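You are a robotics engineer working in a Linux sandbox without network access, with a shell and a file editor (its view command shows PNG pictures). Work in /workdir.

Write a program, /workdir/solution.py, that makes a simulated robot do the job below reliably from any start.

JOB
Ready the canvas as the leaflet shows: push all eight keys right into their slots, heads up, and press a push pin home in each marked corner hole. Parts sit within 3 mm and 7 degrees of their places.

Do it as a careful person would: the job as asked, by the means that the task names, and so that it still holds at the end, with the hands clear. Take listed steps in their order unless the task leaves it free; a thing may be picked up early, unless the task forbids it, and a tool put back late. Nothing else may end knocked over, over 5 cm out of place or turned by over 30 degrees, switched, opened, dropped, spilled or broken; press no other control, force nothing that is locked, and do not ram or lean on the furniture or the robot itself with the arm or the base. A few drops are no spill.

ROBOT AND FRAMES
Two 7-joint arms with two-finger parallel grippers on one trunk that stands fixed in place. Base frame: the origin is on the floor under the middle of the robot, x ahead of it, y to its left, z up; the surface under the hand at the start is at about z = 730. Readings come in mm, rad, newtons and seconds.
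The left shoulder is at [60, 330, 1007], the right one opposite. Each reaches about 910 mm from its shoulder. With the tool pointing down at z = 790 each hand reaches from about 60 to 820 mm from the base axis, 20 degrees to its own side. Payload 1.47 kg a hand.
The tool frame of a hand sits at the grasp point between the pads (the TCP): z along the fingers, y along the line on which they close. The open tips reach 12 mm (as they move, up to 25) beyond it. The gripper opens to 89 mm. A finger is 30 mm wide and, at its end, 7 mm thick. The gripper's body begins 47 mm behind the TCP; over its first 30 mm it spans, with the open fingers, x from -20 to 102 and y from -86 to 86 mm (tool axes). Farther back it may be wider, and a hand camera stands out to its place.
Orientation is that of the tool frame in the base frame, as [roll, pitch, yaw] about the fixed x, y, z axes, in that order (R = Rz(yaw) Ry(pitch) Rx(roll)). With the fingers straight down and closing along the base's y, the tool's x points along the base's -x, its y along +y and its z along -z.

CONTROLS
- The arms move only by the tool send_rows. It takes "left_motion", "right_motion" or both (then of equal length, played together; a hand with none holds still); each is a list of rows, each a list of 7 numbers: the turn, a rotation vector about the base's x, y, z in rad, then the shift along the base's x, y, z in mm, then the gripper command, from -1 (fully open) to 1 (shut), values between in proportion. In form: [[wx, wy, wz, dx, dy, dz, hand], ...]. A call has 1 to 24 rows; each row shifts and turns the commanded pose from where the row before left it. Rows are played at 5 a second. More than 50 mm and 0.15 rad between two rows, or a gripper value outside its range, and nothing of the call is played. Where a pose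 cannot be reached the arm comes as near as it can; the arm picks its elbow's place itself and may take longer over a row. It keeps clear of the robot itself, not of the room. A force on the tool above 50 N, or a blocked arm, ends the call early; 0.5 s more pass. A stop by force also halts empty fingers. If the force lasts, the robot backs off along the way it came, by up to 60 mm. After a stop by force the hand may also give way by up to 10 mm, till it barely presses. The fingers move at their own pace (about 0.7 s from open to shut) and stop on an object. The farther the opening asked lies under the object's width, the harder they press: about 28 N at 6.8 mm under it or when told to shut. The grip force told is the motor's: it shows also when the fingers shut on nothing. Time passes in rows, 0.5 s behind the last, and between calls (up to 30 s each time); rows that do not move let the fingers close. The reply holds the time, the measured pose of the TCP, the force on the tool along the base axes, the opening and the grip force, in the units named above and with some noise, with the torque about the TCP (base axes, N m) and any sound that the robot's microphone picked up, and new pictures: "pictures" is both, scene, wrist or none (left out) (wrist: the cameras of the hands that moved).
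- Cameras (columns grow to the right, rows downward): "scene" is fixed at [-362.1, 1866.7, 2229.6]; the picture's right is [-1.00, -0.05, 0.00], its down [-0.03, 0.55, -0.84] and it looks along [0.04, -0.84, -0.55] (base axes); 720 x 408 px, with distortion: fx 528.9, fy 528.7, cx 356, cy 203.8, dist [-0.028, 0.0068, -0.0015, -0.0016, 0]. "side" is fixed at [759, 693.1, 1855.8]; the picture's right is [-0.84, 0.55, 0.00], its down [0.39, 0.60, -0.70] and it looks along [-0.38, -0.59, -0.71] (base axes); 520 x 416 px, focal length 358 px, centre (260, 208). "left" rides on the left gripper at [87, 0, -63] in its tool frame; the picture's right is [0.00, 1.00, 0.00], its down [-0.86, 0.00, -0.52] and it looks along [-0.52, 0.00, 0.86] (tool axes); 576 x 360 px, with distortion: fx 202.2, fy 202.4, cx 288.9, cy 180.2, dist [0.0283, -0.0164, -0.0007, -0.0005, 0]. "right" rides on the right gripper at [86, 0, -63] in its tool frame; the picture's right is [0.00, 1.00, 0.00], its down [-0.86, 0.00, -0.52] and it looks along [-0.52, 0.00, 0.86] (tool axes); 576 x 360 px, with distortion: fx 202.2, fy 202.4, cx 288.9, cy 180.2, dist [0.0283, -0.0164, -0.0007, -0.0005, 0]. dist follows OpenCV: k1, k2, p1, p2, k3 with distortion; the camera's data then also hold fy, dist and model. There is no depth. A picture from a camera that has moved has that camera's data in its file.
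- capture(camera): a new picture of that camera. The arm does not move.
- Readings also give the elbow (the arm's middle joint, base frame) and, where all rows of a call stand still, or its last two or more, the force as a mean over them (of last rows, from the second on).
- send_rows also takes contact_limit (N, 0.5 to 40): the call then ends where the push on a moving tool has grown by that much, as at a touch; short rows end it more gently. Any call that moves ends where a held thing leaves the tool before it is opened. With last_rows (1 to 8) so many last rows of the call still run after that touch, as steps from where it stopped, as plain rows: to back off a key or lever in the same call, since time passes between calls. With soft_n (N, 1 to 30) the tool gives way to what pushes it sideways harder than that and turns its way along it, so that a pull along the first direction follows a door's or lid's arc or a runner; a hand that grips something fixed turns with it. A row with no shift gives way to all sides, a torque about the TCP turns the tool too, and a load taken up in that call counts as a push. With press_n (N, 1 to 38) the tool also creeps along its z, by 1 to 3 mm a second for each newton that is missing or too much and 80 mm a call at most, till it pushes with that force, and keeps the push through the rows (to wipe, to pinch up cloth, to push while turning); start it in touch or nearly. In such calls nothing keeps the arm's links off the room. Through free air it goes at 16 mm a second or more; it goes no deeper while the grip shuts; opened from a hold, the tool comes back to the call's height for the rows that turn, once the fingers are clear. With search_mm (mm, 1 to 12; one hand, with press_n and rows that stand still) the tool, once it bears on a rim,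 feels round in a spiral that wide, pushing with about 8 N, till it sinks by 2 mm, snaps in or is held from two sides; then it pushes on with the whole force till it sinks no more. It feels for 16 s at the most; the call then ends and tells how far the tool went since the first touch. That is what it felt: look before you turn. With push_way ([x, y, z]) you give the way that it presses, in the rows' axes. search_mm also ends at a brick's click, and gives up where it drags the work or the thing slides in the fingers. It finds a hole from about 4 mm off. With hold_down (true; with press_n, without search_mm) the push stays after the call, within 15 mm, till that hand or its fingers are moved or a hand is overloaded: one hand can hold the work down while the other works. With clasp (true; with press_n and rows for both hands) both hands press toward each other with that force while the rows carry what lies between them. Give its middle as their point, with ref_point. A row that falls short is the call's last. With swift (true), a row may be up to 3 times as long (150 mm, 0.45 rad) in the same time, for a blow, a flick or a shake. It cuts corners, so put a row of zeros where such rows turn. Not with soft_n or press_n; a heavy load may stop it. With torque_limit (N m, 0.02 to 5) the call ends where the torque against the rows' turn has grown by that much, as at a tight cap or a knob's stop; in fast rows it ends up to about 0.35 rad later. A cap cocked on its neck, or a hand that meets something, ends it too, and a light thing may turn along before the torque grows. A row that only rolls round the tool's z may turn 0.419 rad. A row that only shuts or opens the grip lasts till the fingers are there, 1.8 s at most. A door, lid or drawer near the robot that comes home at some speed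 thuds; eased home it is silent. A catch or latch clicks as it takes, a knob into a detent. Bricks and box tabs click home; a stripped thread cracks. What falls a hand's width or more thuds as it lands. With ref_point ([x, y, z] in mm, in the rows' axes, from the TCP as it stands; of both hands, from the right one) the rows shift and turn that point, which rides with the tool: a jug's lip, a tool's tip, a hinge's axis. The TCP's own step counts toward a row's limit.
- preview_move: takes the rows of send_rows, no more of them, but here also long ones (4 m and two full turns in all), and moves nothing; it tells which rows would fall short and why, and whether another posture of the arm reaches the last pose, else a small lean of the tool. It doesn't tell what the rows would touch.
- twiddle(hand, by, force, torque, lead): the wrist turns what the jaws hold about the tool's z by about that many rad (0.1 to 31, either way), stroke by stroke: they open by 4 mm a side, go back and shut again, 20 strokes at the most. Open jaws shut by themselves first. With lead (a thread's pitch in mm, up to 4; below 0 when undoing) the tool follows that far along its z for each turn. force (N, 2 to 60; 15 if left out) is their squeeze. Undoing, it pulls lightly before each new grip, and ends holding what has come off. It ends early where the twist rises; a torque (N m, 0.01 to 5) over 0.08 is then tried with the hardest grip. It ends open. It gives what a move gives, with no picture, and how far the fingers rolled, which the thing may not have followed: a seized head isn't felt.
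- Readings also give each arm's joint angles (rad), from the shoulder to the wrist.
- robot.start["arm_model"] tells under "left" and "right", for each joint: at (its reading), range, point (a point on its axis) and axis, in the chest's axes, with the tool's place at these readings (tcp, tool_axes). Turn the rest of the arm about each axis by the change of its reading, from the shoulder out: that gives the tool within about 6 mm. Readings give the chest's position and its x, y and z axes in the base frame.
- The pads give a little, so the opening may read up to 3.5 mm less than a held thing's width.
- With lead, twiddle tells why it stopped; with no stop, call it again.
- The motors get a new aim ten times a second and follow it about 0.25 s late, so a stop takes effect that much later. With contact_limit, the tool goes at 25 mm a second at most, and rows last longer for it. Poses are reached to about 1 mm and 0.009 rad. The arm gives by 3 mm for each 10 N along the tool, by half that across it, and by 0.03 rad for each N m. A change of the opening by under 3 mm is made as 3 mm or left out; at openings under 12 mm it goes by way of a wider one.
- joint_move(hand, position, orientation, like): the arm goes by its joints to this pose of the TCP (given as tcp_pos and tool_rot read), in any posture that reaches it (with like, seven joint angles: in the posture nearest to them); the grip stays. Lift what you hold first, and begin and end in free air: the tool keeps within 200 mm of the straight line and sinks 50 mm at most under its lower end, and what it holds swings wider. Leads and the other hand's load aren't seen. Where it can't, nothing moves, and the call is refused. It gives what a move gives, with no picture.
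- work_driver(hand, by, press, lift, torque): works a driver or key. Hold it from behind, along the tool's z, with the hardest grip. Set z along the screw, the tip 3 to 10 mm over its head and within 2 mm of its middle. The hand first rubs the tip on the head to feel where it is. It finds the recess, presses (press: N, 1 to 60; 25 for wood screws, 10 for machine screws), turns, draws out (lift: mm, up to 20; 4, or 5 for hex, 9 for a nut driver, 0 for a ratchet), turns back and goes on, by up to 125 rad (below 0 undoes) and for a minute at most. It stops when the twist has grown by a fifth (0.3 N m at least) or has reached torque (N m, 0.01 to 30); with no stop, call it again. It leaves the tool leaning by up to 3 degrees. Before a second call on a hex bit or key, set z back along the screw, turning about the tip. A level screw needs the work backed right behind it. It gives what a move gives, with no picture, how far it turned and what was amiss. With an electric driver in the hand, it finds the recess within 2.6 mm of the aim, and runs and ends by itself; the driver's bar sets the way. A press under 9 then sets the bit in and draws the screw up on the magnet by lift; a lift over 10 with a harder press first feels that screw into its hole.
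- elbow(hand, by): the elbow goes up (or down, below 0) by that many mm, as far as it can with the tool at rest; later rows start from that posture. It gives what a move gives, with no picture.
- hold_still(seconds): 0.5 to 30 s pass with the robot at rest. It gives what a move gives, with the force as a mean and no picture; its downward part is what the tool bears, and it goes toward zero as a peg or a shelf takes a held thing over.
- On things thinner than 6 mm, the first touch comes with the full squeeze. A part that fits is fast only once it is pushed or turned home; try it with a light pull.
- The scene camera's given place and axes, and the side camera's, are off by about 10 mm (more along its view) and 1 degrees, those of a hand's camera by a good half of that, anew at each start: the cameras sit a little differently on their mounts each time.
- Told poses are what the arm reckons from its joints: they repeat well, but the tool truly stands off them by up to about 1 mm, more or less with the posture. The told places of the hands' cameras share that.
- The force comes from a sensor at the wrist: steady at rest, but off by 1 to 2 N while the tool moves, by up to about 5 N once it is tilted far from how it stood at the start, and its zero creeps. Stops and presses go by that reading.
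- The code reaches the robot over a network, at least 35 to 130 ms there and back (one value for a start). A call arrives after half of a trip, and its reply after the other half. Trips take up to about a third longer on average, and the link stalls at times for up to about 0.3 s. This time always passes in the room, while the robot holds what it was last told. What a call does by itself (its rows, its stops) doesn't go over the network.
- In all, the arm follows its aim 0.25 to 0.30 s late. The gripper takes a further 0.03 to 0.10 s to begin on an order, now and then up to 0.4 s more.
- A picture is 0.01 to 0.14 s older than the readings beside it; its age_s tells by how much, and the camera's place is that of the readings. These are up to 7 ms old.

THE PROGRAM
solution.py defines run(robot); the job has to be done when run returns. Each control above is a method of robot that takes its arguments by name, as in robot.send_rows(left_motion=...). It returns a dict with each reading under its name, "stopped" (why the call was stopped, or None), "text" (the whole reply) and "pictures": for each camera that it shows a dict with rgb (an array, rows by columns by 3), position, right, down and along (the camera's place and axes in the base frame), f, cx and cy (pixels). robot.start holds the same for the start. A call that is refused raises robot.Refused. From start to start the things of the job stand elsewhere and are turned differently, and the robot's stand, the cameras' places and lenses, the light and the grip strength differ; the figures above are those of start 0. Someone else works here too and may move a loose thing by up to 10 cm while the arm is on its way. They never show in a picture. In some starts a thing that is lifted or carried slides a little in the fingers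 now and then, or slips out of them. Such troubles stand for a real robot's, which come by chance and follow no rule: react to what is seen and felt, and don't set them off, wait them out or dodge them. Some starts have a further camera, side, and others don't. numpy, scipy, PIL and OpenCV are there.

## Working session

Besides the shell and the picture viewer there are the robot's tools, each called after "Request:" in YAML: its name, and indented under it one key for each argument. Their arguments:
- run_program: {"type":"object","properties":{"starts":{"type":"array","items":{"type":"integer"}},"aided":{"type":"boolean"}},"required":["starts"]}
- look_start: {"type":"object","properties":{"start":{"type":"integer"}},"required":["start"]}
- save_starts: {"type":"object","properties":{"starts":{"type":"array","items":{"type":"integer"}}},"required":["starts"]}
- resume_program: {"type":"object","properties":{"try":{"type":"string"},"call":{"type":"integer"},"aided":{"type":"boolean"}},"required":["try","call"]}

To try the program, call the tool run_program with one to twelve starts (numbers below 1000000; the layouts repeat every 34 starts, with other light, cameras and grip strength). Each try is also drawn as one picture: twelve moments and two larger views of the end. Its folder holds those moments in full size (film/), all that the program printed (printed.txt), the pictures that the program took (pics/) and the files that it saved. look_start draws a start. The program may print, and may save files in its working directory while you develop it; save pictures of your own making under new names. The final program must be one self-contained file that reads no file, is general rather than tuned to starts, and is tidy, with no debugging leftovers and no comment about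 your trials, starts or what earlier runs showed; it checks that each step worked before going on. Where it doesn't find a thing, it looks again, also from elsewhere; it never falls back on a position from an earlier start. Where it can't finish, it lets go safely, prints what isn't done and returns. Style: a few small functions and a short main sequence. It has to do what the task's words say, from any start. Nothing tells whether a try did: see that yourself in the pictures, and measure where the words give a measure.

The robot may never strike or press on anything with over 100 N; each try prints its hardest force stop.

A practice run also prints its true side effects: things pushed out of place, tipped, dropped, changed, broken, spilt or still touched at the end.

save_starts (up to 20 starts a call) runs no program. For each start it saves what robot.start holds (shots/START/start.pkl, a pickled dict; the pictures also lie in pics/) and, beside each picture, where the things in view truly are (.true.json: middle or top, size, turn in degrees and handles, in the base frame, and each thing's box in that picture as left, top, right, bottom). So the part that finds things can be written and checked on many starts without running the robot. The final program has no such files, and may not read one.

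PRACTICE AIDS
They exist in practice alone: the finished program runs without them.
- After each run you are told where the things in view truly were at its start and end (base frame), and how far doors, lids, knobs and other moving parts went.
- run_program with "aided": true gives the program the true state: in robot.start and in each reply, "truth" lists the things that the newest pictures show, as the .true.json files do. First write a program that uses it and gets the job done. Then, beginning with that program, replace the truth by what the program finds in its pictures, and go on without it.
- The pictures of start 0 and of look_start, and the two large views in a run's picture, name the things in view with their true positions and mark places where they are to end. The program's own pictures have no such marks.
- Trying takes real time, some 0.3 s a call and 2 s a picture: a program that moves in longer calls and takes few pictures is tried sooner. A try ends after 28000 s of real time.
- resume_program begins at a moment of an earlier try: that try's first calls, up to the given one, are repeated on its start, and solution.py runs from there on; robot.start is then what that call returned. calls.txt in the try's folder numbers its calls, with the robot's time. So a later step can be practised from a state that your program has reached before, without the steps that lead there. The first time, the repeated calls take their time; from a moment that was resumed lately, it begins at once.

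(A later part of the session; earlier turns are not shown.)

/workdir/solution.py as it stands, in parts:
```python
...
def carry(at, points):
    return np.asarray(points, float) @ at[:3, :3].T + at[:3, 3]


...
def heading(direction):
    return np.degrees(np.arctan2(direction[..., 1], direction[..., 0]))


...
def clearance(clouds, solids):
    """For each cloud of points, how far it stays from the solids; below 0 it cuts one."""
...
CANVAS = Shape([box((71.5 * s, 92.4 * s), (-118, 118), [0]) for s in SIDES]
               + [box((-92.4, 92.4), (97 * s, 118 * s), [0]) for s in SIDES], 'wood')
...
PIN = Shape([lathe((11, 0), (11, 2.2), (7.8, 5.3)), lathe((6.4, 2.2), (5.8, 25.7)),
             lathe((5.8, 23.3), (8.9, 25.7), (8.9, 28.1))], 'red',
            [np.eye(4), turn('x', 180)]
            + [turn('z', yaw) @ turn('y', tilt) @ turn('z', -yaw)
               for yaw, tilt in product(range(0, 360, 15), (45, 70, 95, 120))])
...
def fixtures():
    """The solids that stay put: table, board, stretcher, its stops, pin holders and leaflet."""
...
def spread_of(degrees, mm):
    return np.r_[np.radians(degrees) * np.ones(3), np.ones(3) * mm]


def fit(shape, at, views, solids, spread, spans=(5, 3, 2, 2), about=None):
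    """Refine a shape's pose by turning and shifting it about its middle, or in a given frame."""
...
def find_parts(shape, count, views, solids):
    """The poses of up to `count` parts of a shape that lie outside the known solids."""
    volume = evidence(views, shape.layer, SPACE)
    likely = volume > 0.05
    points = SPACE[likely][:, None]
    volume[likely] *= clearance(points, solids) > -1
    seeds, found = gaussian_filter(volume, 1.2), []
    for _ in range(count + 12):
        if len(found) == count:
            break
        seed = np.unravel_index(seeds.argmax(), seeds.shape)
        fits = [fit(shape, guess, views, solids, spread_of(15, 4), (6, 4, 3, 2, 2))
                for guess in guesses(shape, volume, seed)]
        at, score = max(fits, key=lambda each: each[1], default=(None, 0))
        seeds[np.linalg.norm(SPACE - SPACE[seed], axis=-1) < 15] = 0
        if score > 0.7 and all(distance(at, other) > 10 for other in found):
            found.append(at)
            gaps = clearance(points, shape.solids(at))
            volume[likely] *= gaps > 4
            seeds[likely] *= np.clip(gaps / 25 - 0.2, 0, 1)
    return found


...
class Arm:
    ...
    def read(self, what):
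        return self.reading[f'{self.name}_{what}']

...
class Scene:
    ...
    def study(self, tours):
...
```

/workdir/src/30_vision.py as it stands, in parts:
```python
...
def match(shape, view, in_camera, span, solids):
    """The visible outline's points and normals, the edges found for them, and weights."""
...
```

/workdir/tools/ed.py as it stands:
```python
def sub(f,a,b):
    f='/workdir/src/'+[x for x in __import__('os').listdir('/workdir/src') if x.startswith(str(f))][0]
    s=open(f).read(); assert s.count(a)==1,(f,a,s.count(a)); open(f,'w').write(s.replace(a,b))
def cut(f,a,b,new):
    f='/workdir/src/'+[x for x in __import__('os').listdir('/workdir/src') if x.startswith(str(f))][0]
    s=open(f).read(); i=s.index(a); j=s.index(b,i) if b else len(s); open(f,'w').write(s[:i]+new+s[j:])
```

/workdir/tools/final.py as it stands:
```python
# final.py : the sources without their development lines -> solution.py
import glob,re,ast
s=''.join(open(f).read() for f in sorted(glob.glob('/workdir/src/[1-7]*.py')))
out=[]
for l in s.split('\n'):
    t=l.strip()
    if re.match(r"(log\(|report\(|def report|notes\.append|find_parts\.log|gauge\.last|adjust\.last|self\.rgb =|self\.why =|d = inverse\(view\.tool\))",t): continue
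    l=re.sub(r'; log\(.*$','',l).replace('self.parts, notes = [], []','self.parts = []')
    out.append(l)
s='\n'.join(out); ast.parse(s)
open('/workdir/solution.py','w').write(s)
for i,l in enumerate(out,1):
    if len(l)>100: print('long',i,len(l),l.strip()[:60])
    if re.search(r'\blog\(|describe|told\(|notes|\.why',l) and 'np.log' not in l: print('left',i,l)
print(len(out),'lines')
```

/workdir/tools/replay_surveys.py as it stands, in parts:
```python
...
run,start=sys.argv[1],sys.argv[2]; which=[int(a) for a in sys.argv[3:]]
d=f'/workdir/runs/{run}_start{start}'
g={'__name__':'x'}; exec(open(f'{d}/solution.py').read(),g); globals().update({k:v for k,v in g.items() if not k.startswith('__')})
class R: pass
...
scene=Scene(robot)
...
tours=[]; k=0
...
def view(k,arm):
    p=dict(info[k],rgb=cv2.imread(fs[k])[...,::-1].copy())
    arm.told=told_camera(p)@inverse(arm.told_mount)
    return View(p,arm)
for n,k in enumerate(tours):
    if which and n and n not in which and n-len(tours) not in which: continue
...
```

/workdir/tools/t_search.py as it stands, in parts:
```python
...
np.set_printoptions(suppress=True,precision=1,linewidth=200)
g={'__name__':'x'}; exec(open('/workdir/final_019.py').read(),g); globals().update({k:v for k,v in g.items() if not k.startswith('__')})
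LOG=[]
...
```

View /workdir/view/p111.png

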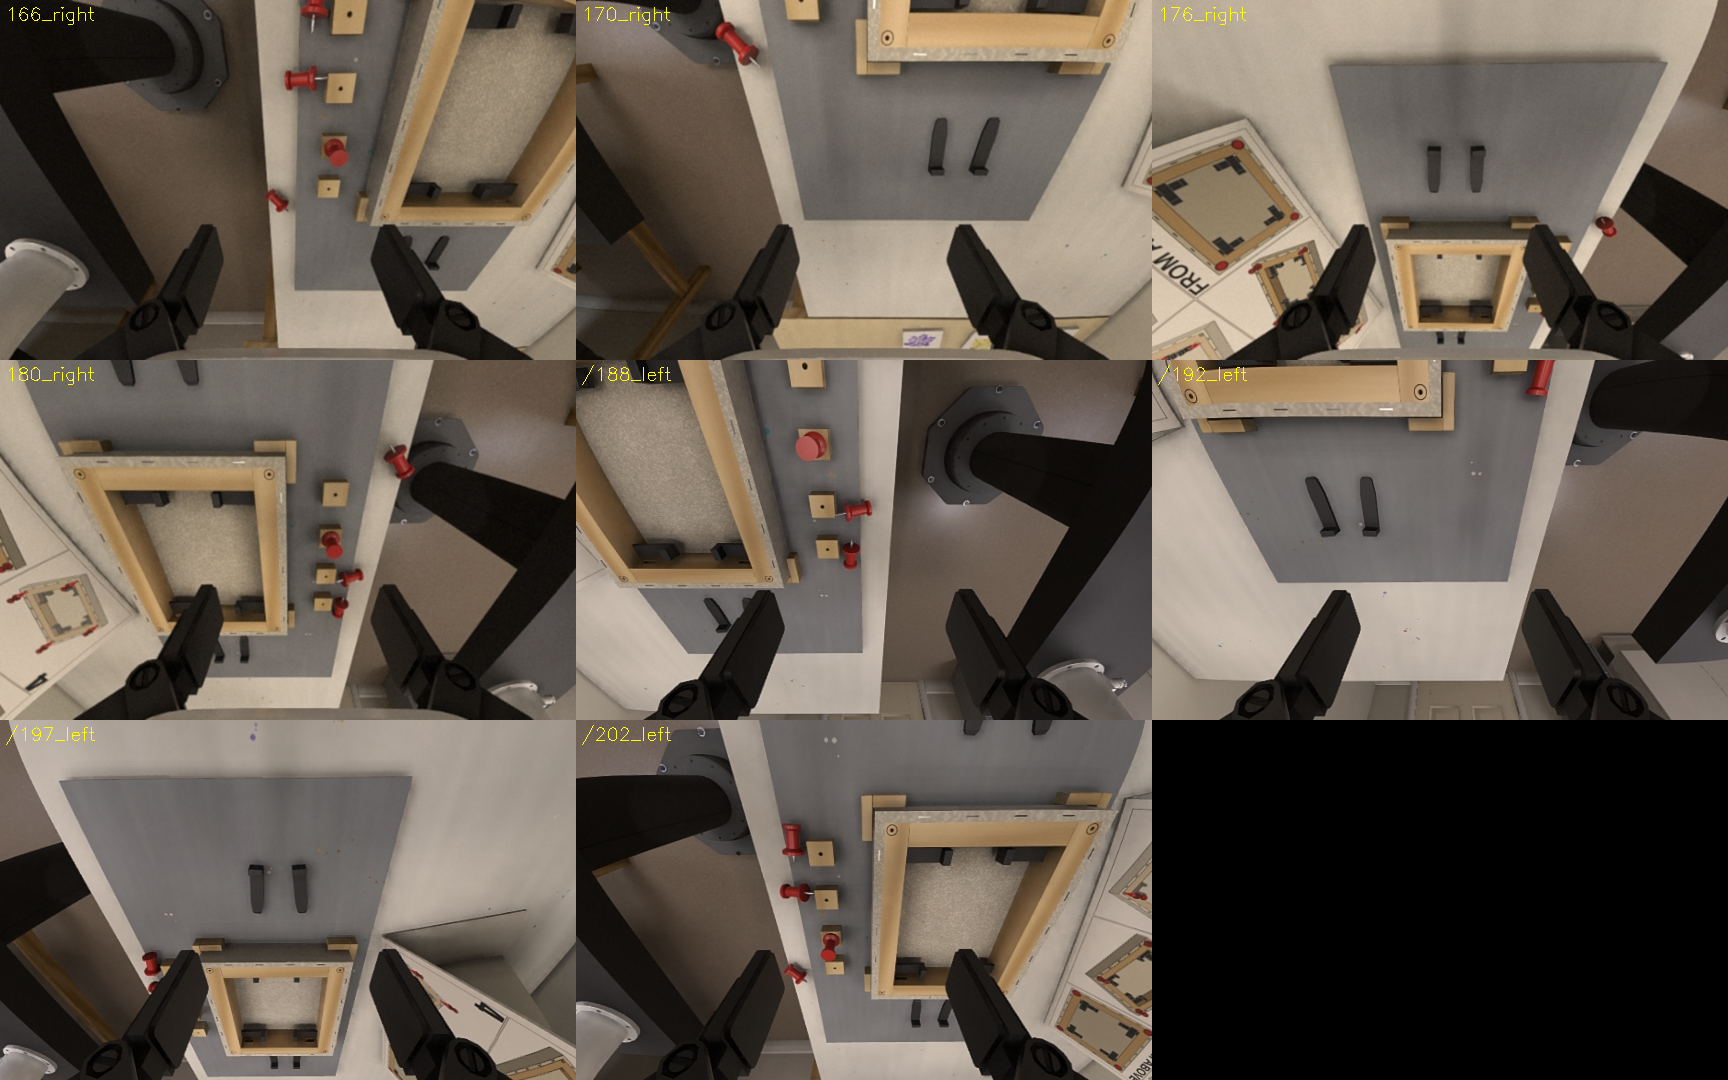

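```bash
cd /workdir && cat > /tmp/dbg111.py <<'EOF'
import sys,shutil,os
os.makedirs('/workdir/shots/111',exist_ok=True); shutil.copy('/workdir/runs/017_start111/start.pkl','/workdir/shots/111/start.pkl')
src=open('/workdir/tools/replay_surveys.py').read().split("for n,k in enumerate(tours):")[0].replace("f'{d}/solution.py'","'/workdir/final_019.py'")
sys.argv=['x','017','111']; exec(src)
def go(k):
    ts=[[view(k+4*a+j,arm) for j in range(4)] for a,arm in enumerate(scene.arms)]
    for s in scene.seats: s.gap=None
    scene.study(ts); return sum(ts,[])
go(tours[0]); pins=[p.at for p in scene.parts if p.kind is Pin]
for n in (0,1,2,3):
    views=go(tours[n]); print('survey',n,[p.at[:3,3] for p in scene.parts if p.kind is Pin])
    for v in views:
        at,sc=fit(CANVAS,np.eye(4),[v],(),spread_of((0.1,0.1,0.4),(2,2,0.6))); print('    canvas',v.arm.name,round(sc,2),at[:3,3],round(float(heading(at[:3,0])),2))
    for at in pins:
        a,sc=fit(PIN,at,views,fixtures(),spread_of(15,4),(6,4,3,2,2))
        print('  ',a[:3,3],round(sc,2),[round(fit(PIN,a,[v],fixtures(),spread_of(15,4),(6,4,3,2,2))[1],2) for v in views])
EOF
python3 /tmp/dbg111.py
```

```text
survey 0 [array([-155.5,  -29.8,  -20.4]), array([-184.1,   84.5,  -23.9]), array([-214.6, -123.9,  -35. ]), array([-179.8,   38.2,  -24.1])]
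    canvas right 0.93 [-0.1  1.4  0.2] 0.13
    canvas right 0.98 [-0.1 -0.1  0.3] -0.08
    canvas right 0.96 [ 0.4  0.6 -0.3] -0.02
    canvas right 0.94 [-0.4 -0.1  0.3] 0.06
    canvas left 0.98 [-0.1 -0.3  0.1] 0.04
    canvas left 0.97 [1.  0.2 1.5] 0.05
    canvas left 0.97 [-0.4 -0.4  0.1] 0.01
    canvas left 0.97 [ 0.1  0.  -0. ] 0.02
   [-155.5  -29.8  -20.4] 0.98 [np.float32(1.0), 0, 0, np.float32(1.0), np.float32(1.0), 0, 0, np.float32(0.97)]
   [-184.1   84.5  -23.9] 0.82 [np.float32(0.9), 0, np.float32(0.0), np.float32(0.9), np.float32(0.95), np.float32(1.0), np.float32(0.97), np.float32(1.0)]
   [-214.6 -124.   -35.2] 0.95 [np.float32(1.0), np.float32(0.96), np.float32(1.0), np.float32(0.97), 0, 0, 0, np.float32(0.97)]
   [-179.8   38.2  -24.1] 0.87 [np.float32(0.96), 0, 0, np.float32(0.94), np.float32(0.96), 0, 0, np.float32(0.97)]
survey 1 [array([-155. ,  -31.2,  -19.8]), array([-214.1, -125. ,  -34.8]), array([-180.2,   37.3,  -23.8])]
    canvas right 0.96 [ 0.   0.2 -0.3] 0.04
    canvas right 0.98 [ 0.1 -0.1  0.8] -0.09
    canvas right 0.97 [0.4 0.9 0.2] 0.07
    canvas right 0.96 [-0.3 -0.6  0.9] 0.04
    canvas left 0.99 [ 0.2 -1.3  0.1] 0.11
    canvas left 0.98 [1.2 0.4 0.6] 0.12
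    canvas left 0.95 [ 0.2 -1.4 -0.5] 0.01
    canvas left 0.98 [-0.4 -1.9 -1.1] -0.04
   [-155.   -31.2  -19.9] 0.99 [np.float32(1.0), 0, 0, np.float32(1.0), np.float32(1.0), 0, 0, np.float32(1.0)]
   [-183.9   83.4  -24.7] 0.61 [np.float32(0.93), 0, 0, np.float32(0.87), np.float32(0.95), np.float32(1.0), np.float32(0.96), np.float32(0.98)]
   [-214.1 -125.   -34.8] 0.94 [np.float32(1.0), np.float32(0.98), np.float32(1.0), np.float32(0.96), 0, 0, 0, np.float32(0.93)]
   [-180.2   37.2  -23.7] 0.82 [np.float32(0.95), 0, 0, np.float32(0.97), np.float32(1.0), 0, 0, np.float32(0.97)]
survey 2 [array([-155.1,  -31. ,  -19.9]), array([-184.5,   83.7,  -24.8]), array([-213.7, -125. ,  -35.2]), array([-180. ,   37.3,  -23.8])]
    canvas right 0.96 [ 0.2 -0.5 -0.2] -0.09
    canvas right 0.98 [-0.1 -0.   0.6] -0.02
    canvas right 0.96 [ 0.1  0.3 -0.4] 0.02
    canvas right 0.95 [-0.3  0.1  0.3] 0.11
    canvas left 0.99 [-0.2 -0.9  0.7] 0.11
    canvas left 0.97 [0.6 0.3 0. ] 0.05
    canvas left 0.94 [-0.2 -0.8 -0.7] 0.02
    canvas left 0.97 [-0.3 -0.9 -0.5] -0.0
   [-155.1  -30.9  -20. ] 0.99 [np.float32(1.0), 0, 0, np.float32(1.0), np.float32(1.0), 0, 0, np.float32(1.0)]
   [-184.4   83.7  -24.7] 0.87 [np.float32(0.97), 0, 0, np.float32(0.87), np.float32(0.97), np.float32(1.0), np.float32(0.93), np.float32(1.0)]
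   [-213.8 -125.   -35.2] 0.97 [np.float32(0.97), np.float32(0.99), np.float32(1.0), np.float32(0.97), 0, 0, 0, np.float32(0.9)]
   [-180.    37.2  -23.9] 0.94 [np.float32(0.96), 0, 0, np.float32(0.95), np.float32(0.96), 0, 0, np.float32(0.98)]
survey 3 [array([-155.6,  -29.2,  -20.9]), array([-183.9,   85.6,  -25. ]), array([-215.3, -123.3,  -35.7]), array([-181.3,   39.6,  -25.2])]
    canvas right 0.98 [-0.1  0.7  0.1] 0.01
    canvas right 0.98 [-0.2 -0.   0.9] -0.07
    canvas right 0.98 [-0.1  0.9 -0.2] 0.04
    canvas right 0.97 [-0.2 -0.6  0.4] 0.04
    canvas left 1.0 [ 0.1 -0.9  0.9] 0.2
    canvas left 0.95 [ 0.1 -0.7  0.5] 0.02
    canvas left 0.98 [-0.8 -0.5 -1. ] -0.01
    canvas left 0.99 [-0.6  0.  -1.1] -0.01
   [-155.5  -29.3  -20.9] 0.88 [np.float32(1.0), 0, 0, np.float32(1.0), np.float32(1.0), 0, 0, np.float32(1.0)]
   [-183.9   85.6  -24.6] 0.79 [np.float32(0.9), 0, 0, np.float32(0.87), np.float32(0.95), np.float32(1.0), np.float32(1.0), np.float32(0.98)]
   [-215.3 -123.3  -35.7] 0.94 [np.float32(1.0), np.float32(0.99), np.float32(1.0), np.float32(0.96), 0, 0, 0, np.float32(0.93)]
   [-181.2   39.5  -25.3] 0.88 [np.float32(0.96), 0, 0, np.float32(1.0), np.float32(1.0), 0, 0, np.float32(0.95)]
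```

```bash
cd /workdir && python3 - <<'EOF'
exec(open('/workdir/tools/ed.py').read())
sub(35,"for _ in range(count + 12):","for _ in range(count + 45):")
sub(35,"""        at, score = max(fits, key=lambda each: each[1], default=(None, 0))
        find_parts""","""        free = [each for each in fits if clearance(carry(each[0], shape.core), solids) > -4]
        at, score = max(free, key=lambda each: each[1], default=(None, 0))
        find_parts""")
EOF
python3 tools/final.py && diff final_019.py solution.py; cp solution.py final_028.py
sed -e "s#open(f'{d}/solution.py')#open('/workdir/solution.py')#" tools/replay_surveys.py > /tmp/rs.py
export OMP_NUM_THREADS=1 OPENBLAS_NUM_THREADS=1; (python3 /tmp/rs.py 019 129 3 4 > /tmp/a.txt) & python3 /tmp/rs.py 019 131 1 5 > /tmp/b.txt; wait; cat /tmp/a.txt /tmp/b.txt
```

```text
1133 lines
530c530
<     for _ in range(count + 12):
---
>     for _ in range(count + 45):
536c536,537
<         at, score = max(fits, key=lambda each: each[1], default=(None, 0))
---
>         free = [each for each in fits if clearance(carry(each[0], shape.core), solids) > -4]
>         at, score = max(free, key=lambda each: each[1], default=(None, 0))
0 011_right.png gaps [None, None, None, None, None, None, None, None, None, None, None, None]
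3 360_right.png gaps [0.5, -1.0, 0.75, -1.5, -0.25, 0.0, -1.0, None, None, None, None, None]
      pin [-156.1  -29.5  -20.3] x [ 1.  -0.1 -0. ] z [ 0. -0.  1.]
      pin [-156.    30.4  -20.5] x [ 1.   0.1 -0. ] z [ 0. -0.  1.]
      pin [-217.   146.7  -36.5] x [ 0.9 -0.1 -0.3] z [ 0.1  1.  -0. ]
      pin [-162.1  -58.2  -25.1] x [ 0.2 -0.7  0.6] z [-0.9 -0.3 -0. ]
      key [-90.1 237.3 -35.9] x [ 1.  0. -0.] z [0. 0. 1.]
4 404_right.png gaps [0.5, -1.0, 0.5, -2.0, -0.5, 0.0, 0.0, None, None, None, None, None]
      pin [-156.1  -29.3  -20.4] x [ 1.  -0.1 -0. ] z [ 0. -0.  1.]
      pin [-156.1   30.5  -20.5] x [ 1. -0. -0.] z [0. 0. 1.]
      pin [-217.   146.8  -36. ] x [ 0.9 -0.   0.4] z [ 0.1  1.  -0.1]
      pin [-161.8  -57.7  -24.3] x [ 0.1 -0.4  0.9] z [-0.9 -0.3 -0.1]
      key [-90.3 237.5 -35.7] x [ 1.  0. -0.] z [0. 0. 1.]
0 011_right.png gaps [None, None, None, None, None, None, None, None, None, None, None, None]
1 158_right.png gaps [0.25, -0.75, 0.25, -0.75, None, None, None, None, None, None, None, None]
      pin [-155.5   29.6  -20.3] x [ 1. -0. -0.] z [ 0. -0.  1.]
      pin [-194.2 -124.1  -24.4] x [ 0.9  0.4 -0. ] z [ 0.4 -0.9 -0.1]
      pin [-155.3  114.2  -25. ] x [0.8 0.5 0.4] z [-0.5  0.9 -0.1]
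      pin [-172.3  -35.6  -20. ] x [-0.3 -0.4  0.9] z [-1.   0.1 -0.3]
      key [  34.4 -242.   -36.4] x [0. 1. 0.] z [-0. -0.  1.]
      key [ 30.9 242.7 -36.3] x [ 0.1 -1.   0. ] z [0. 0. 1.]
      key [-17.4 242.4 -36.3] x [-0.1 -1.   0. ] z [-0.  0.  1.]
      key [ -17.1 -242.3  -36.4] x [-0.1  1.   0. ] z [ 0. -0.  1.]
5 557_right.png gaps [0.5, -0.75, 1.25, -1.25, -1.25, -0.5, -0.25, -0.75, 0.0, -0.25, None, None]
      pin [-189.5 -121.4   -8.3] x [ 1. -0. -0.] z [-0. -0. -1.]
      pin [-154.5  114.8  -24.6] x [0.1 0.2 1. ] z [-0.5  0.9 -0.1]
```

Request:
run_program:
  starts: [138,139,140,141,142,143,144,145,146,147,148,149]
  aided: false

```text
start 138: the program ran to its end; ended at 752 s after 538 calls; force stops 0; side effects: none; picture: runs/030_start138/film.png
truly, at the start (base frame, mm): canvas key middle [501.0, 183.0, 748.0], turned -94.0 degrees; canvas key middle [470.0, -254.0, 748.0], turned -175.0 degrees; canvas key middle [554.0, 183.0, 748.0], turned -85.0 degrees; canvas key middle [554.0, -243.0, 748.0], turned 88.0 degrees; canvas key middle [611.0, 183.0, 748.0], turned -94.0 degrees; canvas key middle [611.0, -243.0, 748.0], turned 93.0 degrees; canvas key middle [664.0, 183.0, 748.0], turned -85.0 degrees; canvas key middle [664.0, -243.0, 748.0], turned 88.0 degrees; push pin middle [496.0, 73.0, 752.0], turned -82.0 degrees; push pin middle [475.0, 0.0, 764.0], turned -90.0 degrees; push pin middle [475.0, -60.0, 764.0], turned -90.0 degrees; push pin middle [425.0, -182.0, 743.0], turned 146.0 degrees; deep canvas middle [630.0, -30.0, 759.0], turned -90.0 degrees; canvas parts board middle [600.0, -30.0, 743.0], turned -90.0 degrees
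truly, at the end (base frame, mm): canvas key middle [689.0, 53.0, 763.0], turned 0.0 degrees; canvas key middle [689.0, -116.0, 763.0], turned 0.0 degrees; canvas key middle [572.0, 53.0, 763.0], turned -180.0 degrees; canvas key middle [572.0, -114.0, 763.0], turned -179.0 degrees; canvas key middle [690.0, -115.0, 769.0], turned -90.0 degrees; canvas key middle [690.0, 53.0, 769.0], turned 92.0 degrees; canvas key middle [573.0, -115.0, 769.0], turned -90.0 degrees; canvas key middle [573.0, 53.0, 769.0], turned 90.0 degrees; push pin middle [544.0, -143.0, 785.0], turned 102.0 degrees; push pin middle [717.0, 81.0, 785.0], turned -63.0 degrees; push pin middle [544.0, 81.0, 785.0], turned -77.0 degrees; push pin middle [717.0, -143.0, 785.0], turned 142.0 degrees

start 139: the program ran to its end; ended at 772 s after 550 calls; force stops 0; side effects: none; picture: runs/030_start139/film.png
truly, at the start (base frame, mm): canvas key middle [501.0, 133.0, 748.0], turned -94.0 degrees; canvas key middle [481.0, -296.0, 748.0], turned 122.0 degrees; canvas key middle [554.0, 133.0, 748.0], turned -85.0 degrees; canvas key middle [554.0, -293.0, 748.0], turned 88.0 degrees; canvas key middle [611.0, 133.0, 748.0], turned -94.0 degrees; canvas key middle [611.0, -293.0, 748.0], turned 93.0 degrees; canvas key middle [664.0, 133.0, 748.0], turned -85.0 degrees; canvas key middle [664.0, -293.0, 748.0], turned 88.0 degrees; push pin middle [432.0, -3.0, 748.0], turned -151.0 degrees; push pin middle [475.0, -50.0, 764.0], turned -90.0 degrees; push pin middle [475.0, -110.0, 764.0], turned -90.0 degrees; push pin middle [425.0, -213.0, 743.0], turned -125.0 degrees; deep canvas middle [630.0, -80.0, 759.0], turned -90.0 degrees; canvas parts board middle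 [600.0, -80.0, 743.0], turned -90.0 degrees
truly, at the end (base frame, mm): canvas key middle [689.0, 5.0, 763.0], turned 0.0 degrees; canvas key middle [689.0, -164.0, 763.0], turned 0.0 degrees; canvas key middle [572.0, 5.0, 763.0], turned 180.0 degrees; canvas key middle [572.0, -164.0, 763.0], turned 180.0 degrees; canvas key middle [689.0, -164.0, 769.0], turned -90.0 degrees; canvas key middle [689.0, 4.0, 769.0], turned 91.0 degrees; canvas key middle [572.0, -164.0, 769.0], turned -91.0 degrees; canvas key middle [572.0, 4.0, 769.0], turned 90.0 degrees; push pin middle [544.0, -192.0, 785.0], turned -171.0 degrees; push pin middle [717.0, 32.0, 785.0], turned -72.0 degrees; push pin middle [544.0, 32.0, 785.0], turned -72.0 degrees; push pin middle [717.0, -192.0, 785.0], turned -47.0 degrees

start 140: the program ran to its end; ended at 685 s after 497 calls; force stops 0; side effects: none; picture: runs/030_start140/film.png
truly, at the start (base frame, mm): canvas key middle [451.0, 183.0, 748.0], turned -94.0 degrees; canvas key middle [451.0, -243.0, 748.0], turned 93.0 degrees; canvas key middle [504.0, 183.0, 748.0], turned -85.0 degrees; canvas key middle [504.0, -243.0, 748.0], turned 88.0 degrees; canvas key middle [561.0, 183.0, 748.0], turned -94.0 degrees; canvas key middle [561.0, -243.0, 748.0], turned 93.0 degrees; canvas key middle [638.0, 177.0, 748.0], turned 80.0 degrees; canvas key middle [614.0, -243.0, 748.0], turned 88.0 degrees; push pin middle [368.0, 72.0, 743.0], turned -161.0 degrees; push pin middle [425.0, 0.0, 764.0], turned -90.0 degrees; push pin middle [425.0, -60.0, 764.0], turned -90.0 degrees; push pin middle [425.0, -115.0, 764.0], turned -90.0 degrees; deep canvas middle [580.0, -30.0, 759.0], turned -90.0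 degrees; canvas parts board middle [550.0, -30.0, 743.0], turned -90.0 degrees
truly, at the end (base frame, mm): canvas key middle [638.0, 54.0, 763.0], turned 0.0 degrees; canvas key middle [638.0, -114.0, 763.0], turned 0.0 degrees; canvas key middle [521.0, 54.0, 763.0], turned 180.0 degrees; canvas key middle [521.0, -114.0, 763.0], turned -180.0 degrees; canvas key middle [638.0, -114.0, 769.0], turned -90.0 degrees; canvas key middle [521.0, 54.0, 769.0], turned 90.0 degrees; canvas key middle [638.0, 53.0, 769.0], turned 89.0 degrees; canvas key middle [521.0, -114.0, 769.0], turned -90.0 degrees; push pin middle [493.0, -142.0, 785.0], turned 172.0 degrees; push pin middle [666.0, 81.0, 785.0], turned -57.0 degrees; push pin middle [493.0, 82.0, 785.0], turned -70.0 degrees; push pin middle [666.0, -143.0, 785.0], turned -109.0 degrees; purple poured coaster middle [615.0, -755.0, 734.0], turned -86.0 degrees

start 141: the program ran to its end; ended at 726 s after 520 calls; force stops 0; side effects: none; picture: runs/030_start141/film.png
truly, at the start (base frame, mm): canvas key middle [451.0, 233.0, 748.0], turned -94.0 degrees; canvas key middle [451.0, -193.0, 748.0], turned 93.0 degrees; canvas key middle [499.0, 253.0, 748.0], turned 78.0 degrees; canvas key middle [505.0, -193.0, 748.0], turned 88.0 degrees; canvas key middle [561.0, 233.0, 748.0], turned -94.0 degrees; canvas key middle [561.0, -193.0, 748.0], turned 93.0 degrees; canvas key middle [614.0, 233.0, 748.0], turned -85.0 degrees; canvas key middle [615.0, -193.0, 748.0], turned 88.0 degrees; push pin middle [407.0, 219.0, 751.0], turned 147.0 degrees; push pin middle [425.0, 50.0, 764.0], turned -90.0 degrees; push pin middle [425.0, -10.0, 764.0], turned -90.0 degrees; push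 pin middle [425.0, -65.0, 764.0], turned -90.0 degrees; deep canvas middle [580.0, 20.0, 759.0], turned -90.0 degrees; canvas parts board middle [550.0, 20.0, 743.0], turned -90.0 degrees
truly, at the end (base frame, mm): canvas key middle [638.0, 104.0, 763.0], turned 0.0 degrees; canvas key middle [638.0, -64.0, 763.0], turned 0.0 degrees; canvas key middle [521.0, 103.0, 763.0], turned 179.0 degrees; canvas key middle [521.0, -64.0, 763.0], turned -180.0 degrees; canvas key middle [638.0, -64.0, 769.0], turned -90.0 degrees; canvas key middle [638.0, 103.0, 769.0], turned 90.0 degrees; canvas key middle [522.0, -64.0, 769.0], turned -90.0 degrees; canvas key middle [521.0, 103.0, 769.0], turned 90.0 degrees; push pin middle [493.0, -93.0, 785.0], turned -100.0 degrees; push pin middle [666.0, 132.0, 785.0], turned -71.0 degrees; push pin middle [493.0, 131.0, 785.0], turned -74.0 degrees; push pin middle [666.0, -92.0, 785.0], turned -103.0 degrees; purple poured coaster middle [615.0, -705.0, 734.0], turned -86.0 degrees

start 142: the program ran to its end; ended at 1231 s after 862 calls; force stops 0; side effects: none; picture: runs/030_start142/film.png
truly, at the start (base frame, mm): canvas key middle [401.0, 283.0, 748.0], turned -94.0 degrees; canvas key middle [401.0, -143.0, 748.0], turned 93.0 degrees; canvas key middle [454.0, 283.0, 748.0], turned -85.0 degrees; canvas key middle [455.0, -143.0, 748.0], turned 88.0 degrees; canvas key middle [511.0, 283.0, 748.0], turned -94.0 degrees; canvas key middle [511.0, -143.0, 748.0], turned 93.0 degrees; canvas key middle [564.0, 283.0, 748.0], turned -85.0 degrees; canvas key middle [565.0, -143.0, 748.0], turned 88.0 degrees; push pin middle [389.0, 195.0, 751.0], turned 52.0 degrees; push pin middle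 [375.0, 100.0, 764.0], turned -90.0 degrees; push pin middle [334.0, 26.0, 748.0], turned -174.0 degrees; push pin middle [333.0, -23.0, 748.0], turned -165.0 degrees; deep canvas middle [530.0, 70.0, 759.0], turned -90.0 degrees; canvas parts board middle [500.0, 70.0, 743.0], turned -90.0 degrees
truly, at the end (base frame, mm): canvas key middle [588.0, 154.0, 763.0], turned 1.0 degrees; canvas key middle [588.0, -15.0, 763.0], turned 0.0 degrees; canvas key middle [471.0, 153.0, 763.0], turned 180.0 degrees; canvas key middle [471.0, -15.0, 763.0], turned -180.0 degrees; canvas key middle [587.0, -15.0, 769.0], turned -90.0 degrees; canvas key middle [587.0, 153.0, 769.0], turned 89.0 degrees; canvas key middle [471.0, -14.0, 769.0], turned -90.0 degrees; canvas key middle [471.0, 153.0, 769.0], turned 90.0 degrees; push pin middle [443.0, 181.0, 785.0], turned 94.0 degrees; push pin middle [616.0, 181.0, 785.0], turned -69.0 degrees; push pin middle [616.0, -43.0, 785.0], turned -98.0 degrees; push pin middle [443.0, -43.0, 785.0], turned 177.0 degrees; purple poured coaster middle [565.0, -655.0, 734.0], turned -86.0 degrees
Looking again: the right hand was stopped on its way.
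Looking again: the pin has slipped too far.
Looking again: the pin has slipped too far.

start 143: the program ran to its end; ended at 773 s after 537 calls; force stops 0; side effects: none; picture: runs/030_start143/film.png
truly, at the start (base frame, mm): canvas key middle [351.0, 183.0, 748.0], turned -94.0 degrees; canvas key middle [351.0, -243.0, 748.0], turned 93.0 degrees; canvas key middle [404.0, 183.0, 748.0], turned -85.0 degrees; canvas key middle [404.0, -243.0, 748.0], turned 88.0 degrees; canvas key middle [461.0, 183.0, 748.0], turned -94.0 degrees; canvas key middle [461.0, -243.0, 748.0], turned 93.0 degrees; canvas key middle [514.0, 183.0, 748.0], turned -85.0 degrees; canvas key middle [514.0, -243.0, 748.0], turned 88.0 degrees; push pin middle [293.0, 83.0, 751.0], turned -149.0 degrees; push pin middle [325.0, 0.0, 764.0], turned -90.0 degrees; push pin middle [325.0, -60.0, 764.0], turned -90.0 degrees; push pin middle [273.0, -128.0, 743.0], turned 132.0 degrees; deep canvas middle [480.0, -30.0, 759.0], turned -90.0 degrees; canvas parts board middle [450.0, -30.0, 743.0], turned -90.0 degrees; canvas leaflet middle [755.0, -161.0, 863.0], turned -97.0 degrees
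truly, at the end (base frame, mm): canvas key middle [421.0, 54.0, 763.0], turned -180.0 degrees; canvas key middle [539.0, 54.0, 769.0], turned 90.0 degrees; canvas key middle [538.0, 55.0, 763.0], turned 0.0 degrees; canvas key middle [538.0, -114.0, 763.0], turned 0.0 degrees; canvas key middle [538.0, -113.0, 769.0], turned -90.0 degrees; canvas key middle [421.0, -113.0, 763.0], turned -179.0 degrees; canvas key middle [421.0, -113.0, 769.0], turned -90.0 degrees; canvas key middle [421.0, 54.0, 769.0], turned 90.0 degrees; push pin middle [393.0, -142.0, 785.0], turned 87.0 degrees; push pin middle [566.0, 82.0, 785.0], turned -69.0 degrees; push pin middle [393.0, 82.0, 785.0], turned -67.0 degrees; push pin middle [566.0, -142.0, 785.0], turned 141.0 degrees; purple poured coaster middle [515.0, -755.0, 734.0], turned -86.0 degrees

start 144: the program ran to its end; ended at 784 s after 555 calls; force stops 0; side effects: none; picture: runs/030_start144/film.png
truly, at the start (base frame, mm): canvas key middle [496.0, 344.0, 748.0], turned 1.0 degrees; canvas key middle [501.0, -93.0, 748.0], turned 93.0 degrees; canvas key middle [554.0, 333.0, 748.0], turned -85.0 degrees; canvas key middle [555.0, -93.0, 748.0], turned 88.0 degrees; canvas key middle [611.0, 333.0, 748.0], turned -94.0 degrees; canvas key middle [611.0, -93.0, 748.0], turned 93.0 degrees; canvas key middle [664.0, 333.0, 748.0], turned -85.0 degrees; canvas key middle [665.0, -93.0, 748.0], turned 88.0 degrees; push pin middle [405.0, 174.0, 740.0], turned 150.0 degrees; push pin middle [475.0, 150.0, 764.0], turned -90.0 degrees; push pin middle [475.0, 90.0, 764.0], turned -90.0 degrees; push pin middle [431.0, 30.0, 748.0], turned -172.0 degrees; canvas parts board middle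 [600.0, 120.0, 743.0], turned -90.0 degrees; deep canvas middle [630.0, 120.0, 759.0], turned -90.0 degrees
truly, at the end (base frame, mm): canvas key middle [689.0, 204.0, 763.0], turned 0.0 degrees; canvas key middle [689.0, 35.0, 763.0], turned 0.0 degrees; canvas key middle [572.0, 203.0, 763.0], turned 180.0 degrees; canvas key middle [689.0, 203.0, 769.0], turned 89.0 degrees; canvas key middle [572.0, 35.0, 763.0], turned 180.0 degrees; canvas key middle [572.0, 203.0, 769.0], turned 90.0 degrees; canvas key middle [689.0, 36.0, 769.0], turned -89.0 degrees; canvas key middle [571.0, 36.0, 769.0], turned -90.0 degrees; push pin middle [717.0, 7.0, 785.0], turned -18.0 degrees; push pin middle [717.0, 231.0, 785.0], turned -76.0 degrees; push pin middle [544.0, 232.0, 785.0], turned -72.0 degrees; push pin middle [544.0, 8.0, 785.0], turned 156.0 degrees; purple poured coaster middle [665.0, -605.0, 734.0], turned -86.0 degrees

start 145: the program ran to its end; ended at 918 s after 624 calls; force stops 0; side effects: none; picture: runs/030_start145/film.png
truly, at the start (base frame, mm): canvas key middle [551.0, 133.0, 748.0], turned -94.0 degrees; canvas key middle [551.0, -293.0, 748.0], turned 93.0 degrees; canvas key middle [604.0, 133.0, 748.0], turned -85.0 degrees; canvas key middle [604.0, -293.0, 748.0], turned 88.0 degrees; canvas key middle [661.0, 133.0, 748.0], turned -94.0 degrees; canvas key middle [661.0, -293.0, 748.0], turned 93.0 degrees; canvas key middle [714.0, 133.0, 748.0], turned -85.0 degrees; canvas key middle [714.0, -293.0, 748.0], turned 88.0 degrees; push pin middle [497.0, 13.0, 751.0], turned 153.0 degrees; push pin middle [494.0, -43.0, 750.0], turned 175.0 degrees; push pin middle [525.0, -110.0, 764.0], turned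 -90.0 degrees; push pin middle [461.0, -198.0, 740.0], turned -161.0 degrees; deep canvas middle [680.0, -80.0, 759.0], turned -90.0 degrees; canvas parts board middle [650.0, -80.0, 743.0], turned -90.0 degrees
truly, at the end (base frame, mm): canvas key middle [738.0, 4.0, 763.0], turned 0.0 degrees; canvas key middle [738.0, -165.0, 763.0], turned 0.0 degrees; canvas key middle [621.0, 3.0, 763.0], turned -180.0 degrees; canvas key middle [621.0, -164.0, 763.0], turned -180.0 degrees; canvas key middle [738.0, -165.0, 769.0], turned -90.0 degrees; canvas key middle [621.0, 3.0, 769.0], turned 90.0 degrees; canvas key middle [621.0, -165.0, 769.0], turned -90.0 degrees; canvas key middle [738.0, 3.0, 769.0], turned 90.0 degrees; push pin middle [593.0, -193.0, 785.0], turned 169.0 degrees; push pin middle [593.0, 31.0, 785.0], turned 118.0 degrees; push pin middle [766.0, 31.0, 785.0], turned -91.0 degrees; push pin middle [766.0, -193.0, 785.0], turned -141.0 degrees
Looking again: the left hand was stopped as it rose.

start 146: the program ran to its end; ended at 811 s after 553 calls; force stops 0; side effects: none; picture: runs/030_start146/film.png
truly, at the start (base frame, mm): canvas key middle [451.0, 333.0, 748.0], turned -94.0 degrees; canvas key middle [451.0, -93.0, 748.0], turned 93.0 degrees; canvas key middle [504.0, 333.0, 748.0], turned -85.0 degrees; canvas key middle [505.0, -93.0, 748.0], turned 88.0 degrees; canvas key middle [561.0, 333.0, 748.0], turned -94.0 degrees; canvas key middle [561.0, -93.0, 748.0], turned 93.0 degrees; canvas key middle [614.0, 333.0, 748.0], turned -85.0 degrees; canvas key middle [620.0, -106.0, 748.0], turned -24.0 degrees; push pin middle [425.0, 205.0, 764.0], turned -90.0 degrees; push pin middle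 [425.0, 150.0, 764.0], turned -90.0 degrees; push pin middle [425.0, 90.0, 764.0], turned -90.0 degrees; push pin middle [433.0, 0.0, 751.0], turned 147.0 degrees; deep canvas middle [580.0, 120.0, 759.0], turned -90.0 degrees; canvas parts board middle [550.0, 120.0, 743.0], turned -90.0 degrees; canvas leaflet middle [898.0, 23.0, 863.0], turned -85.0 degrees
truly, at the end (base frame, mm): canvas key middle [639.0, 204.0, 763.0], turned 0.0 degrees; canvas key middle [638.0, 35.0, 763.0], turned 0.0 degrees; canvas key middle [522.0, 204.0, 763.0], turned 180.0 degrees; canvas key middle [639.0, 204.0, 769.0], turned 89.0 degrees; canvas key middle [521.0, 36.0, 763.0], turned 180.0 degrees; canvas key middle [522.0, 204.0, 769.0], turned 90.0 degrees; canvas key middle [522.0, 36.0, 769.0], turned -90.0 degrees; canvas key middle [639.0, 36.0, 769.0], turned -92.0 degrees; push pin middle [667.0, 232.0, 785.0], turned -93.0 degrees; push pin middle [494.0, 232.0, 785.0], turned -87.0 degrees; push pin middle [666.0, 8.0, 785.0], turned -92.0 degrees; push pin middle [493.0, 8.0, 785.0], turned 116.0 degrees; purple poured coaster middle [615.0, -605.0, 734.0], turned -86.0 degrees
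Looking again: no loose key is to be seen.

start 147: the program ran to its end; ended at 847 s after 607 calls; force stops 0; side effects: none; picture: runs/030_start147/film.png
truly, at the start (base frame, mm): canvas key middle [451.0, 283.0, 748.0], turned -94.0 degrees; canvas key middle [451.0, -143.0, 748.0], turned 93.0 degrees; canvas key middle [504.0, 283.0, 748.0], turned -85.0 degrees; canvas key middle [504.0, -143.0, 748.0], turned 88.0 degrees; canvas key middle [561.0, 283.0, 748.0], turned -94.0 degrees; canvas key middle [561.0, -143.0, 748.0], turned 93.0 degrees; canvas key middle [614.0, 283.0, 748.0], turned -85.0 degrees; canvas key middle [614.0, -143.0, 748.0], turned 88.0 degrees; push pin middle [409.0, 189.0, 751.0], turned -134.0 degrees; push pin middle [425.0, 100.0, 764.0], turned -90.0 degrees; push pin middle [425.0, 40.0, 764.0], turned -90.0 degrees; push pin middle [395.0, -51.0, 751.0], turned 150.0 degrees; deep canvas middle [580.0, 70.0, 759.0], turned -90.0 degrees; canvas parts board middle [550.0, 70.0, 743.0], turned -90.0 degrees; canvas leaflet middle [850.0, 15.0, 863.0], turned -94.0 degrees
truly, at the end (base frame, mm): canvas key middle [638.0, 153.0, 763.0], turned 0.0 degrees; canvas key middle [638.0, -15.0, 763.0], turned 0.0 degrees; canvas key middle [521.0, 154.0, 763.0], turned 180.0 degrees; canvas key middle [521.0, -15.0, 763.0], turned -180.0 degrees; canvas key middle [637.0, -15.0, 769.0], turned -89.0 degrees; canvas key middle [638.0, 153.0, 769.0], turned 90.0 degrees; canvas key middle [521.0, -15.0, 769.0], turned -90.0 degrees; canvas key middle [521.0, 153.0, 769.0], turned 90.0 degrees; push pin middle [666.0, -43.0, 785.0], turned -152.0 degrees; push pin middle [666.0, 181.0, 785.0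], turned -76.0 degrees; push pin middle [493.0, 181.0, 785.0], turned -64.0 degrees; push pin middle [493.0, -43.0, 785.0], turned -114.0 degrees; purple poured coaster middle [615.0, -655.0, 734.0], turned -86.0 degrees
Looking again: the grip on a key failed.

start 148: the program ran to its end; ended at 953 s after 646 calls; force stops 0; side effects: none; picture: runs/030_start148/film.png
truly, at the start (base frame, mm): canvas key middle [501.0, 333.0, 748.0], turned -94.0 degrees; canvas key middle [501.0, -93.0, 748.0], turned 93.0 degrees; canvas key middle [554.0, 333.0, 748.0], turned -85.0 degrees; canvas key middle [555.0, -93.0, 748.0], turned 88.0 degrees; canvas key middle [611.0, 333.0, 748.0], turned -94.0 degrees; canvas key middle [611.0, -93.0, 748.0], turned 93.0 degrees; canvas key middle [678.0, 317.0, 748.0], turned -159.0 degrees; canvas key middle [665.0, -93.0, 748.0], turned 88.0 degrees; push pin middle [459.0, 236.0, 751.0], turned 156.0 degrees; push pin middle [418.0, 177.0, 740.0], turned 138.0 degrees; push pin middle [475.0, 90.0, 764.0], turned -90.0 degrees; push pin middle [434.0, -6.0, 748.0], turned -152.0 degrees; canvas parts board middle [600.0, 120.0, 743.0], turned -90.0 degrees; deep canvas middle [630.0, 120.0, 759.0], turned -90.0 degrees
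truly, at the end (base frame, mm): canvas key middle [688.0, 204.0, 763.0], turned 0.0 degrees; canvas key middle [688.0, 35.0, 763.0], turned 0.0 degrees; canvas key middle [571.0, 203.0, 763.0], turned -180.0 degrees; canvas key middle [571.0, 203.0, 769.0], turned 90.0 degrees; canvas key middle [571.0, 35.0, 763.0], turned -180.0 degrees; canvas key middle [688.0, 36.0, 769.0], turned -90.0 degrees; canvas key middle [687.0, 204.0, 769.0], turned 90.0 degrees; canvas key middle [571.0, 36.0, 769.0], turned -90.0 degrees; push pin middle [543.0, 232.0, 785.0], turned -149.0 degrees; push pin middle [716.0, 8.0, 785.0], turned 93.0 degrees; push pin middle [716.0, 232.0, 785.0], turned -72.0 degrees; push pin middle [543.0, 7.0, 785.0], turned 20.0 degrees; purple poured coaster middle [665.0, -605.0, 734.0], turned -86.0 degrees
Looking again: the right hand was stopped on its way.

start 149: the program ran to its end; ended at 848 s after 568 calls; force stops 0; side effects: none; picture: runs/030_start149/film.png
truly, at the start (base frame, mm): canvas key middle [351.0, 333.0, 748.0], turned -94.0 degrees; canvas key middle [351.0, -93.0, 748.0], turned 93.0 degrees; canvas key middle [404.0, 333.0, 748.0], turned -85.0 degrees; canvas key middle [405.0, -93.0, 748.0], turned 88.0 degrees; canvas key middle [461.0, 333.0, 748.0], turned -94.0 degrees; canvas key middle [461.0, -93.0, 748.0], turned 93.0 degrees; canvas key middle [514.0, 333.0, 748.0], turned -85.0 degrees; canvas key middle [515.0, -93.0, 748.0], turned 88.0 degrees; push pin middle [257.0, 244.0, 740.0], turned 161.0 degrees; push pin middle [325.0, 150.0, 764.0], turned -90.0 degrees; push pin middle [325.0, 90.0, 764.0], turned -90.0 degrees; push pin middle [268.0, 40.0, 750.0], turned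 -168.0 degrees; deep canvas middle [480.0, 120.0, 759.0], turned -90.0 degrees; canvas parts board middle [450.0, 120.0, 743.0], turned -90.0 degrees; canvas leaflet middle [752.0, 75.0, 863.0], turned -87.0 degrees
truly, at the end (base frame, mm): canvas key middle [539.0, 36.0, 769.0], turned -90.0 degrees; canvas key middle [538.0, 203.0, 769.0], turned 89.0 degrees; canvas key middle [538.0, 203.0, 763.0], turned 1.0 degrees; canvas key middle [421.0, 36.0, 763.0], turned 180.0 degrees; canvas key middle [421.0, 203.0, 763.0], turned 180.0 degrees; canvas key middle [538.0, 35.0, 763.0], turned 0.0 degrees; canvas key middle [421.0, 35.0, 769.0], turned -90.0 degrees; canvas key middle [421.0, 203.0, 769.0], turned 90.0 degrees; push pin middle [566.0, 7.0, 785.0], turned -114.0 degrees; push pin middle [566.0, 231.0, 785.0], turned 32.0 degrees; push pin middle [393.0, 231.0, 785.0], turned 16.0 degrees; push pin middle [393.0, 7.0, 785.0], turned -101.0 degrees; purple poured coaster middle [515.0, -605.0, 734.0], turned -86.0 degrees; yellow poured coaster middle [675.0, -615.0, 734.0], turned -97.0 degrees
Looking again: the grip on a key failed.
```

Request:
save_starts:
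  starts: [142,145,146,147,148,149]

```text
shots/142: start.pkl, pics/000_scene.true.json, pics/000_right.true.json, pics/000_left.true.json, pics/000_side.true.json
shots/145: start.pkl, pics/000_scene.true.json, pics/000_right.true.json, pics/000_left.true.json, pics/000_side.true.json
shots/146: start.pkl, pics/000_scene.true.json, pics/000_right.true.json, pics/000_left.true.json, pics/000_side.true.json
shots/147: start.pkl, pics/000_scene.true.json, pics/000_right.true.json, pics/000_left.true.json, pics/000_side.true.json
shots/148: start.pkl, pics/000_scene.true.json, pics/000_right.true.json, pics/000_left.true.json, pics/000_side.true.json
shots/149: start.pkl, pics/000_scene.true.json, pics/000_right.true.json, pics/000_left.true.json, pics/000_side.true.json
```

```bash
cd /workdir && export OMP_NUM_THREADS=1 OPENBLAS_NUM_THREADS=1; sed -i 's/    if n:$/    if True:/' tools/replay_surveys.py; (for s in 146 145 147; do echo == $s; python3 tools/replay_surveys.py 030 $s; done > /tmp/a.txt 2>&1) & (for s in 142 148 149; do echo == $s; python3 tools/replay_surveys.py 030 $s; done > /tmp/b.txt 2>&1); wait; cat /tmp/a.txt /tmp/b.txt | python3 -c "
import sys,re
out=[];prev=[]
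for l in sys.stdin:
    l=l.rstrip()
    m=re.match(r'\s+(key|pin) \[(.*?)\] x \[(.*?)\] z \[(.*?)\]',l)
    if not m:
        if out: print(out.pop())
        g=re.match(r'(\d+ \S+) gaps \[(.*)\]',l)
        out.append(l if not g else g[1]+' seated '+''.join('.' if x.strip()=='None' else 'X' for x in g[2].split(','))); old=prev; prev=[]; continue
    p=[float(x) for x in m[2].split()]; z=[float(x) for x in m[4].split()]; prev.append(p)
    new=all(sum((a-b)**2 for a,b in zip(p,q))>36 for q in old)
    out[-1]+=' '+m[1][0]+(f'({p[0]:.0f},{p[1]:.0f},{p[2]:.0f}|{z[2]:.1f})' if new else '')
print(out.pop())
"
```

```text
== 146
0 011_right.png seated ............ p(-156,30,-20|1.0) p(-155,-30,-20|1.0) p(-142,-115,-25|-0.0) p(-156,85,-20|1.0) k(32,242,-36|1.0) k(-127,242,-36|1.0) k(-16,242,-36|1.0) k(-77,-242,-37|1.0) k(-129,-242,-36|1.0) k(-78,242,-36|1.0) k(-18,-242,-37|1.0) k(13,-214,-36|1.0)
1 157_right.png seated XXXX........ p p p p k k k k
2 308_right.png seated XXXXXXXX.... p p p p
3 516_right.png seated XX.XXXXXXXXX
4 560_right.png seated XXXXXXXXXXXX
== 145
0 014_right.png seated ............ p(-155,-30,-20|1.0) p(-184,84,-24|-0.1) p(-214,-124,-35|-0.1) p(-179,38,-24|-0.3) k(-128,-242,-36|1.0) k(-77,-242,-36|1.0) k(-18,-242,-36|1.0) k(34,-242,-36|1.0) k(-127,242,-36|1.0) k(32,242,-36|1.0) k(-79,-241,-22|-0.8) k(-17,242,-36|1.0)
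1 074_right.png seated ............ p p p p k k k k k k k(-78,242,-36|1.0) k
2 216_right.png seated XXXX........ p p p p k k k k
3 360_right.png seated XXXXXXXX.... p p p p
4 634_right.png seated XXXXXXXXXXXX
== 147
0 009_right.png seated ............ p(-155,30,-21|1.0) p(-155,-30,-20|1.0) p(-187,-128,-25|-0.0) p(-175,126,-25|-0.1) k(-78,242,-36|1.0) k(-126,242,-36|1.0) k(-16,242,-36|1.0) k(32,242,-35|1.0) k(-128,-242,-36|1.0) k(-77,-242,-36|1.0) k(-18,-242,-36|1.0) k(34,-242,-36|1.0)
1 070_right.png seated ............ p p p p k k k k k k k k(-121,184,-36|1.0)
2 220_right.png seated XXXX........ p p p p k k k k
3 364_right.png seated XXXXXXXX.... p p p p
4 614_right.png seated XXXXXXXXXXXX
== 142
0 011_right.png seated ............ p(-155,30,-21|1.0) p(-192,-97,-25|-0.5) p(-190,-40,-25|-0.5) p(-148,127,-24|-0.1) k(-126,241,-36|1.0) k(-77,-242,-36|1.0) k(-128,-242,-36|1.0) k(-17,241,-37|1.0) k(-18,-242,-36|1.0) k(31,241,-36|1.0) k(-78,241,-36|1.0) k(34,-242,-36|1.0)
1 159_right.png seated XXXX........ p p p p k k k k
2 313_right.png seated XXXXXXXX.... p p p p
3 473_right.png seated XXXXXXXXXX.. p p(-99,-159,-25|-0.1)
4 597_right.png seated XXXXXXXXXX.. p(-90,234,-25|-0.1) p
5 733_right.png seated XXXXXXXXXX.. p(-90,-236,-24|-0.1) p
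6 881_right.png seated XXXXXXXXXXXX
== 148
0 011_right.png seated ............ p(-156,-30,-20|1.0) p(-190,-125,-25|-0.5) p(-166,121,-25|-0.1) p(-216,49,-36|-0.1) k(-127,242,-36|1.0) k(-128,-242,-36|1.0) k(-16,242,-37|1.0) k(34,-242,-37|1.0) k(-78,242,-36|1.0) k(-18,-242,-36|1.0) k(-77,-242,-37|1.0) k(76,207,-36|1.0)
1 164_right.png seated XXXX........ p p p p k k k k
2 330_right.png seated XXXXXXXX.... p p p p
3 572_right.png seated XXXXXXXXXXX. p(-116,-182,-25|-0.0)
4 659_right.png seated XXXXXXXXXXXX
== 149
0 011_right.png seated ............ p(-212,-80,-19|-1.0) p(-155,30,-20|1.0) p(-155,-30,-20|1.0) p(-222,116,-36|-0.1) k(-78,242,-36|1.0) k(34,-242,-36|1.0) k(-127,242,-36|1.0) k(-16,242,-36|1.0) k(-128,-242,-36|1.0) k(32,242,-36|1.0) k(-18,-242,-36|1.0) k(-77,-242,-36|1.0)
1 145_right.png seated XXX......... p p p p k k k k(-164,-185,-36|1.0) k
2 217_right.png seated XXXX........ p p p p k k k k
3 349_right.png seated XXXXXXXX.... p p p p
4 578_right.png seated XXXXXXXXXXXX
```

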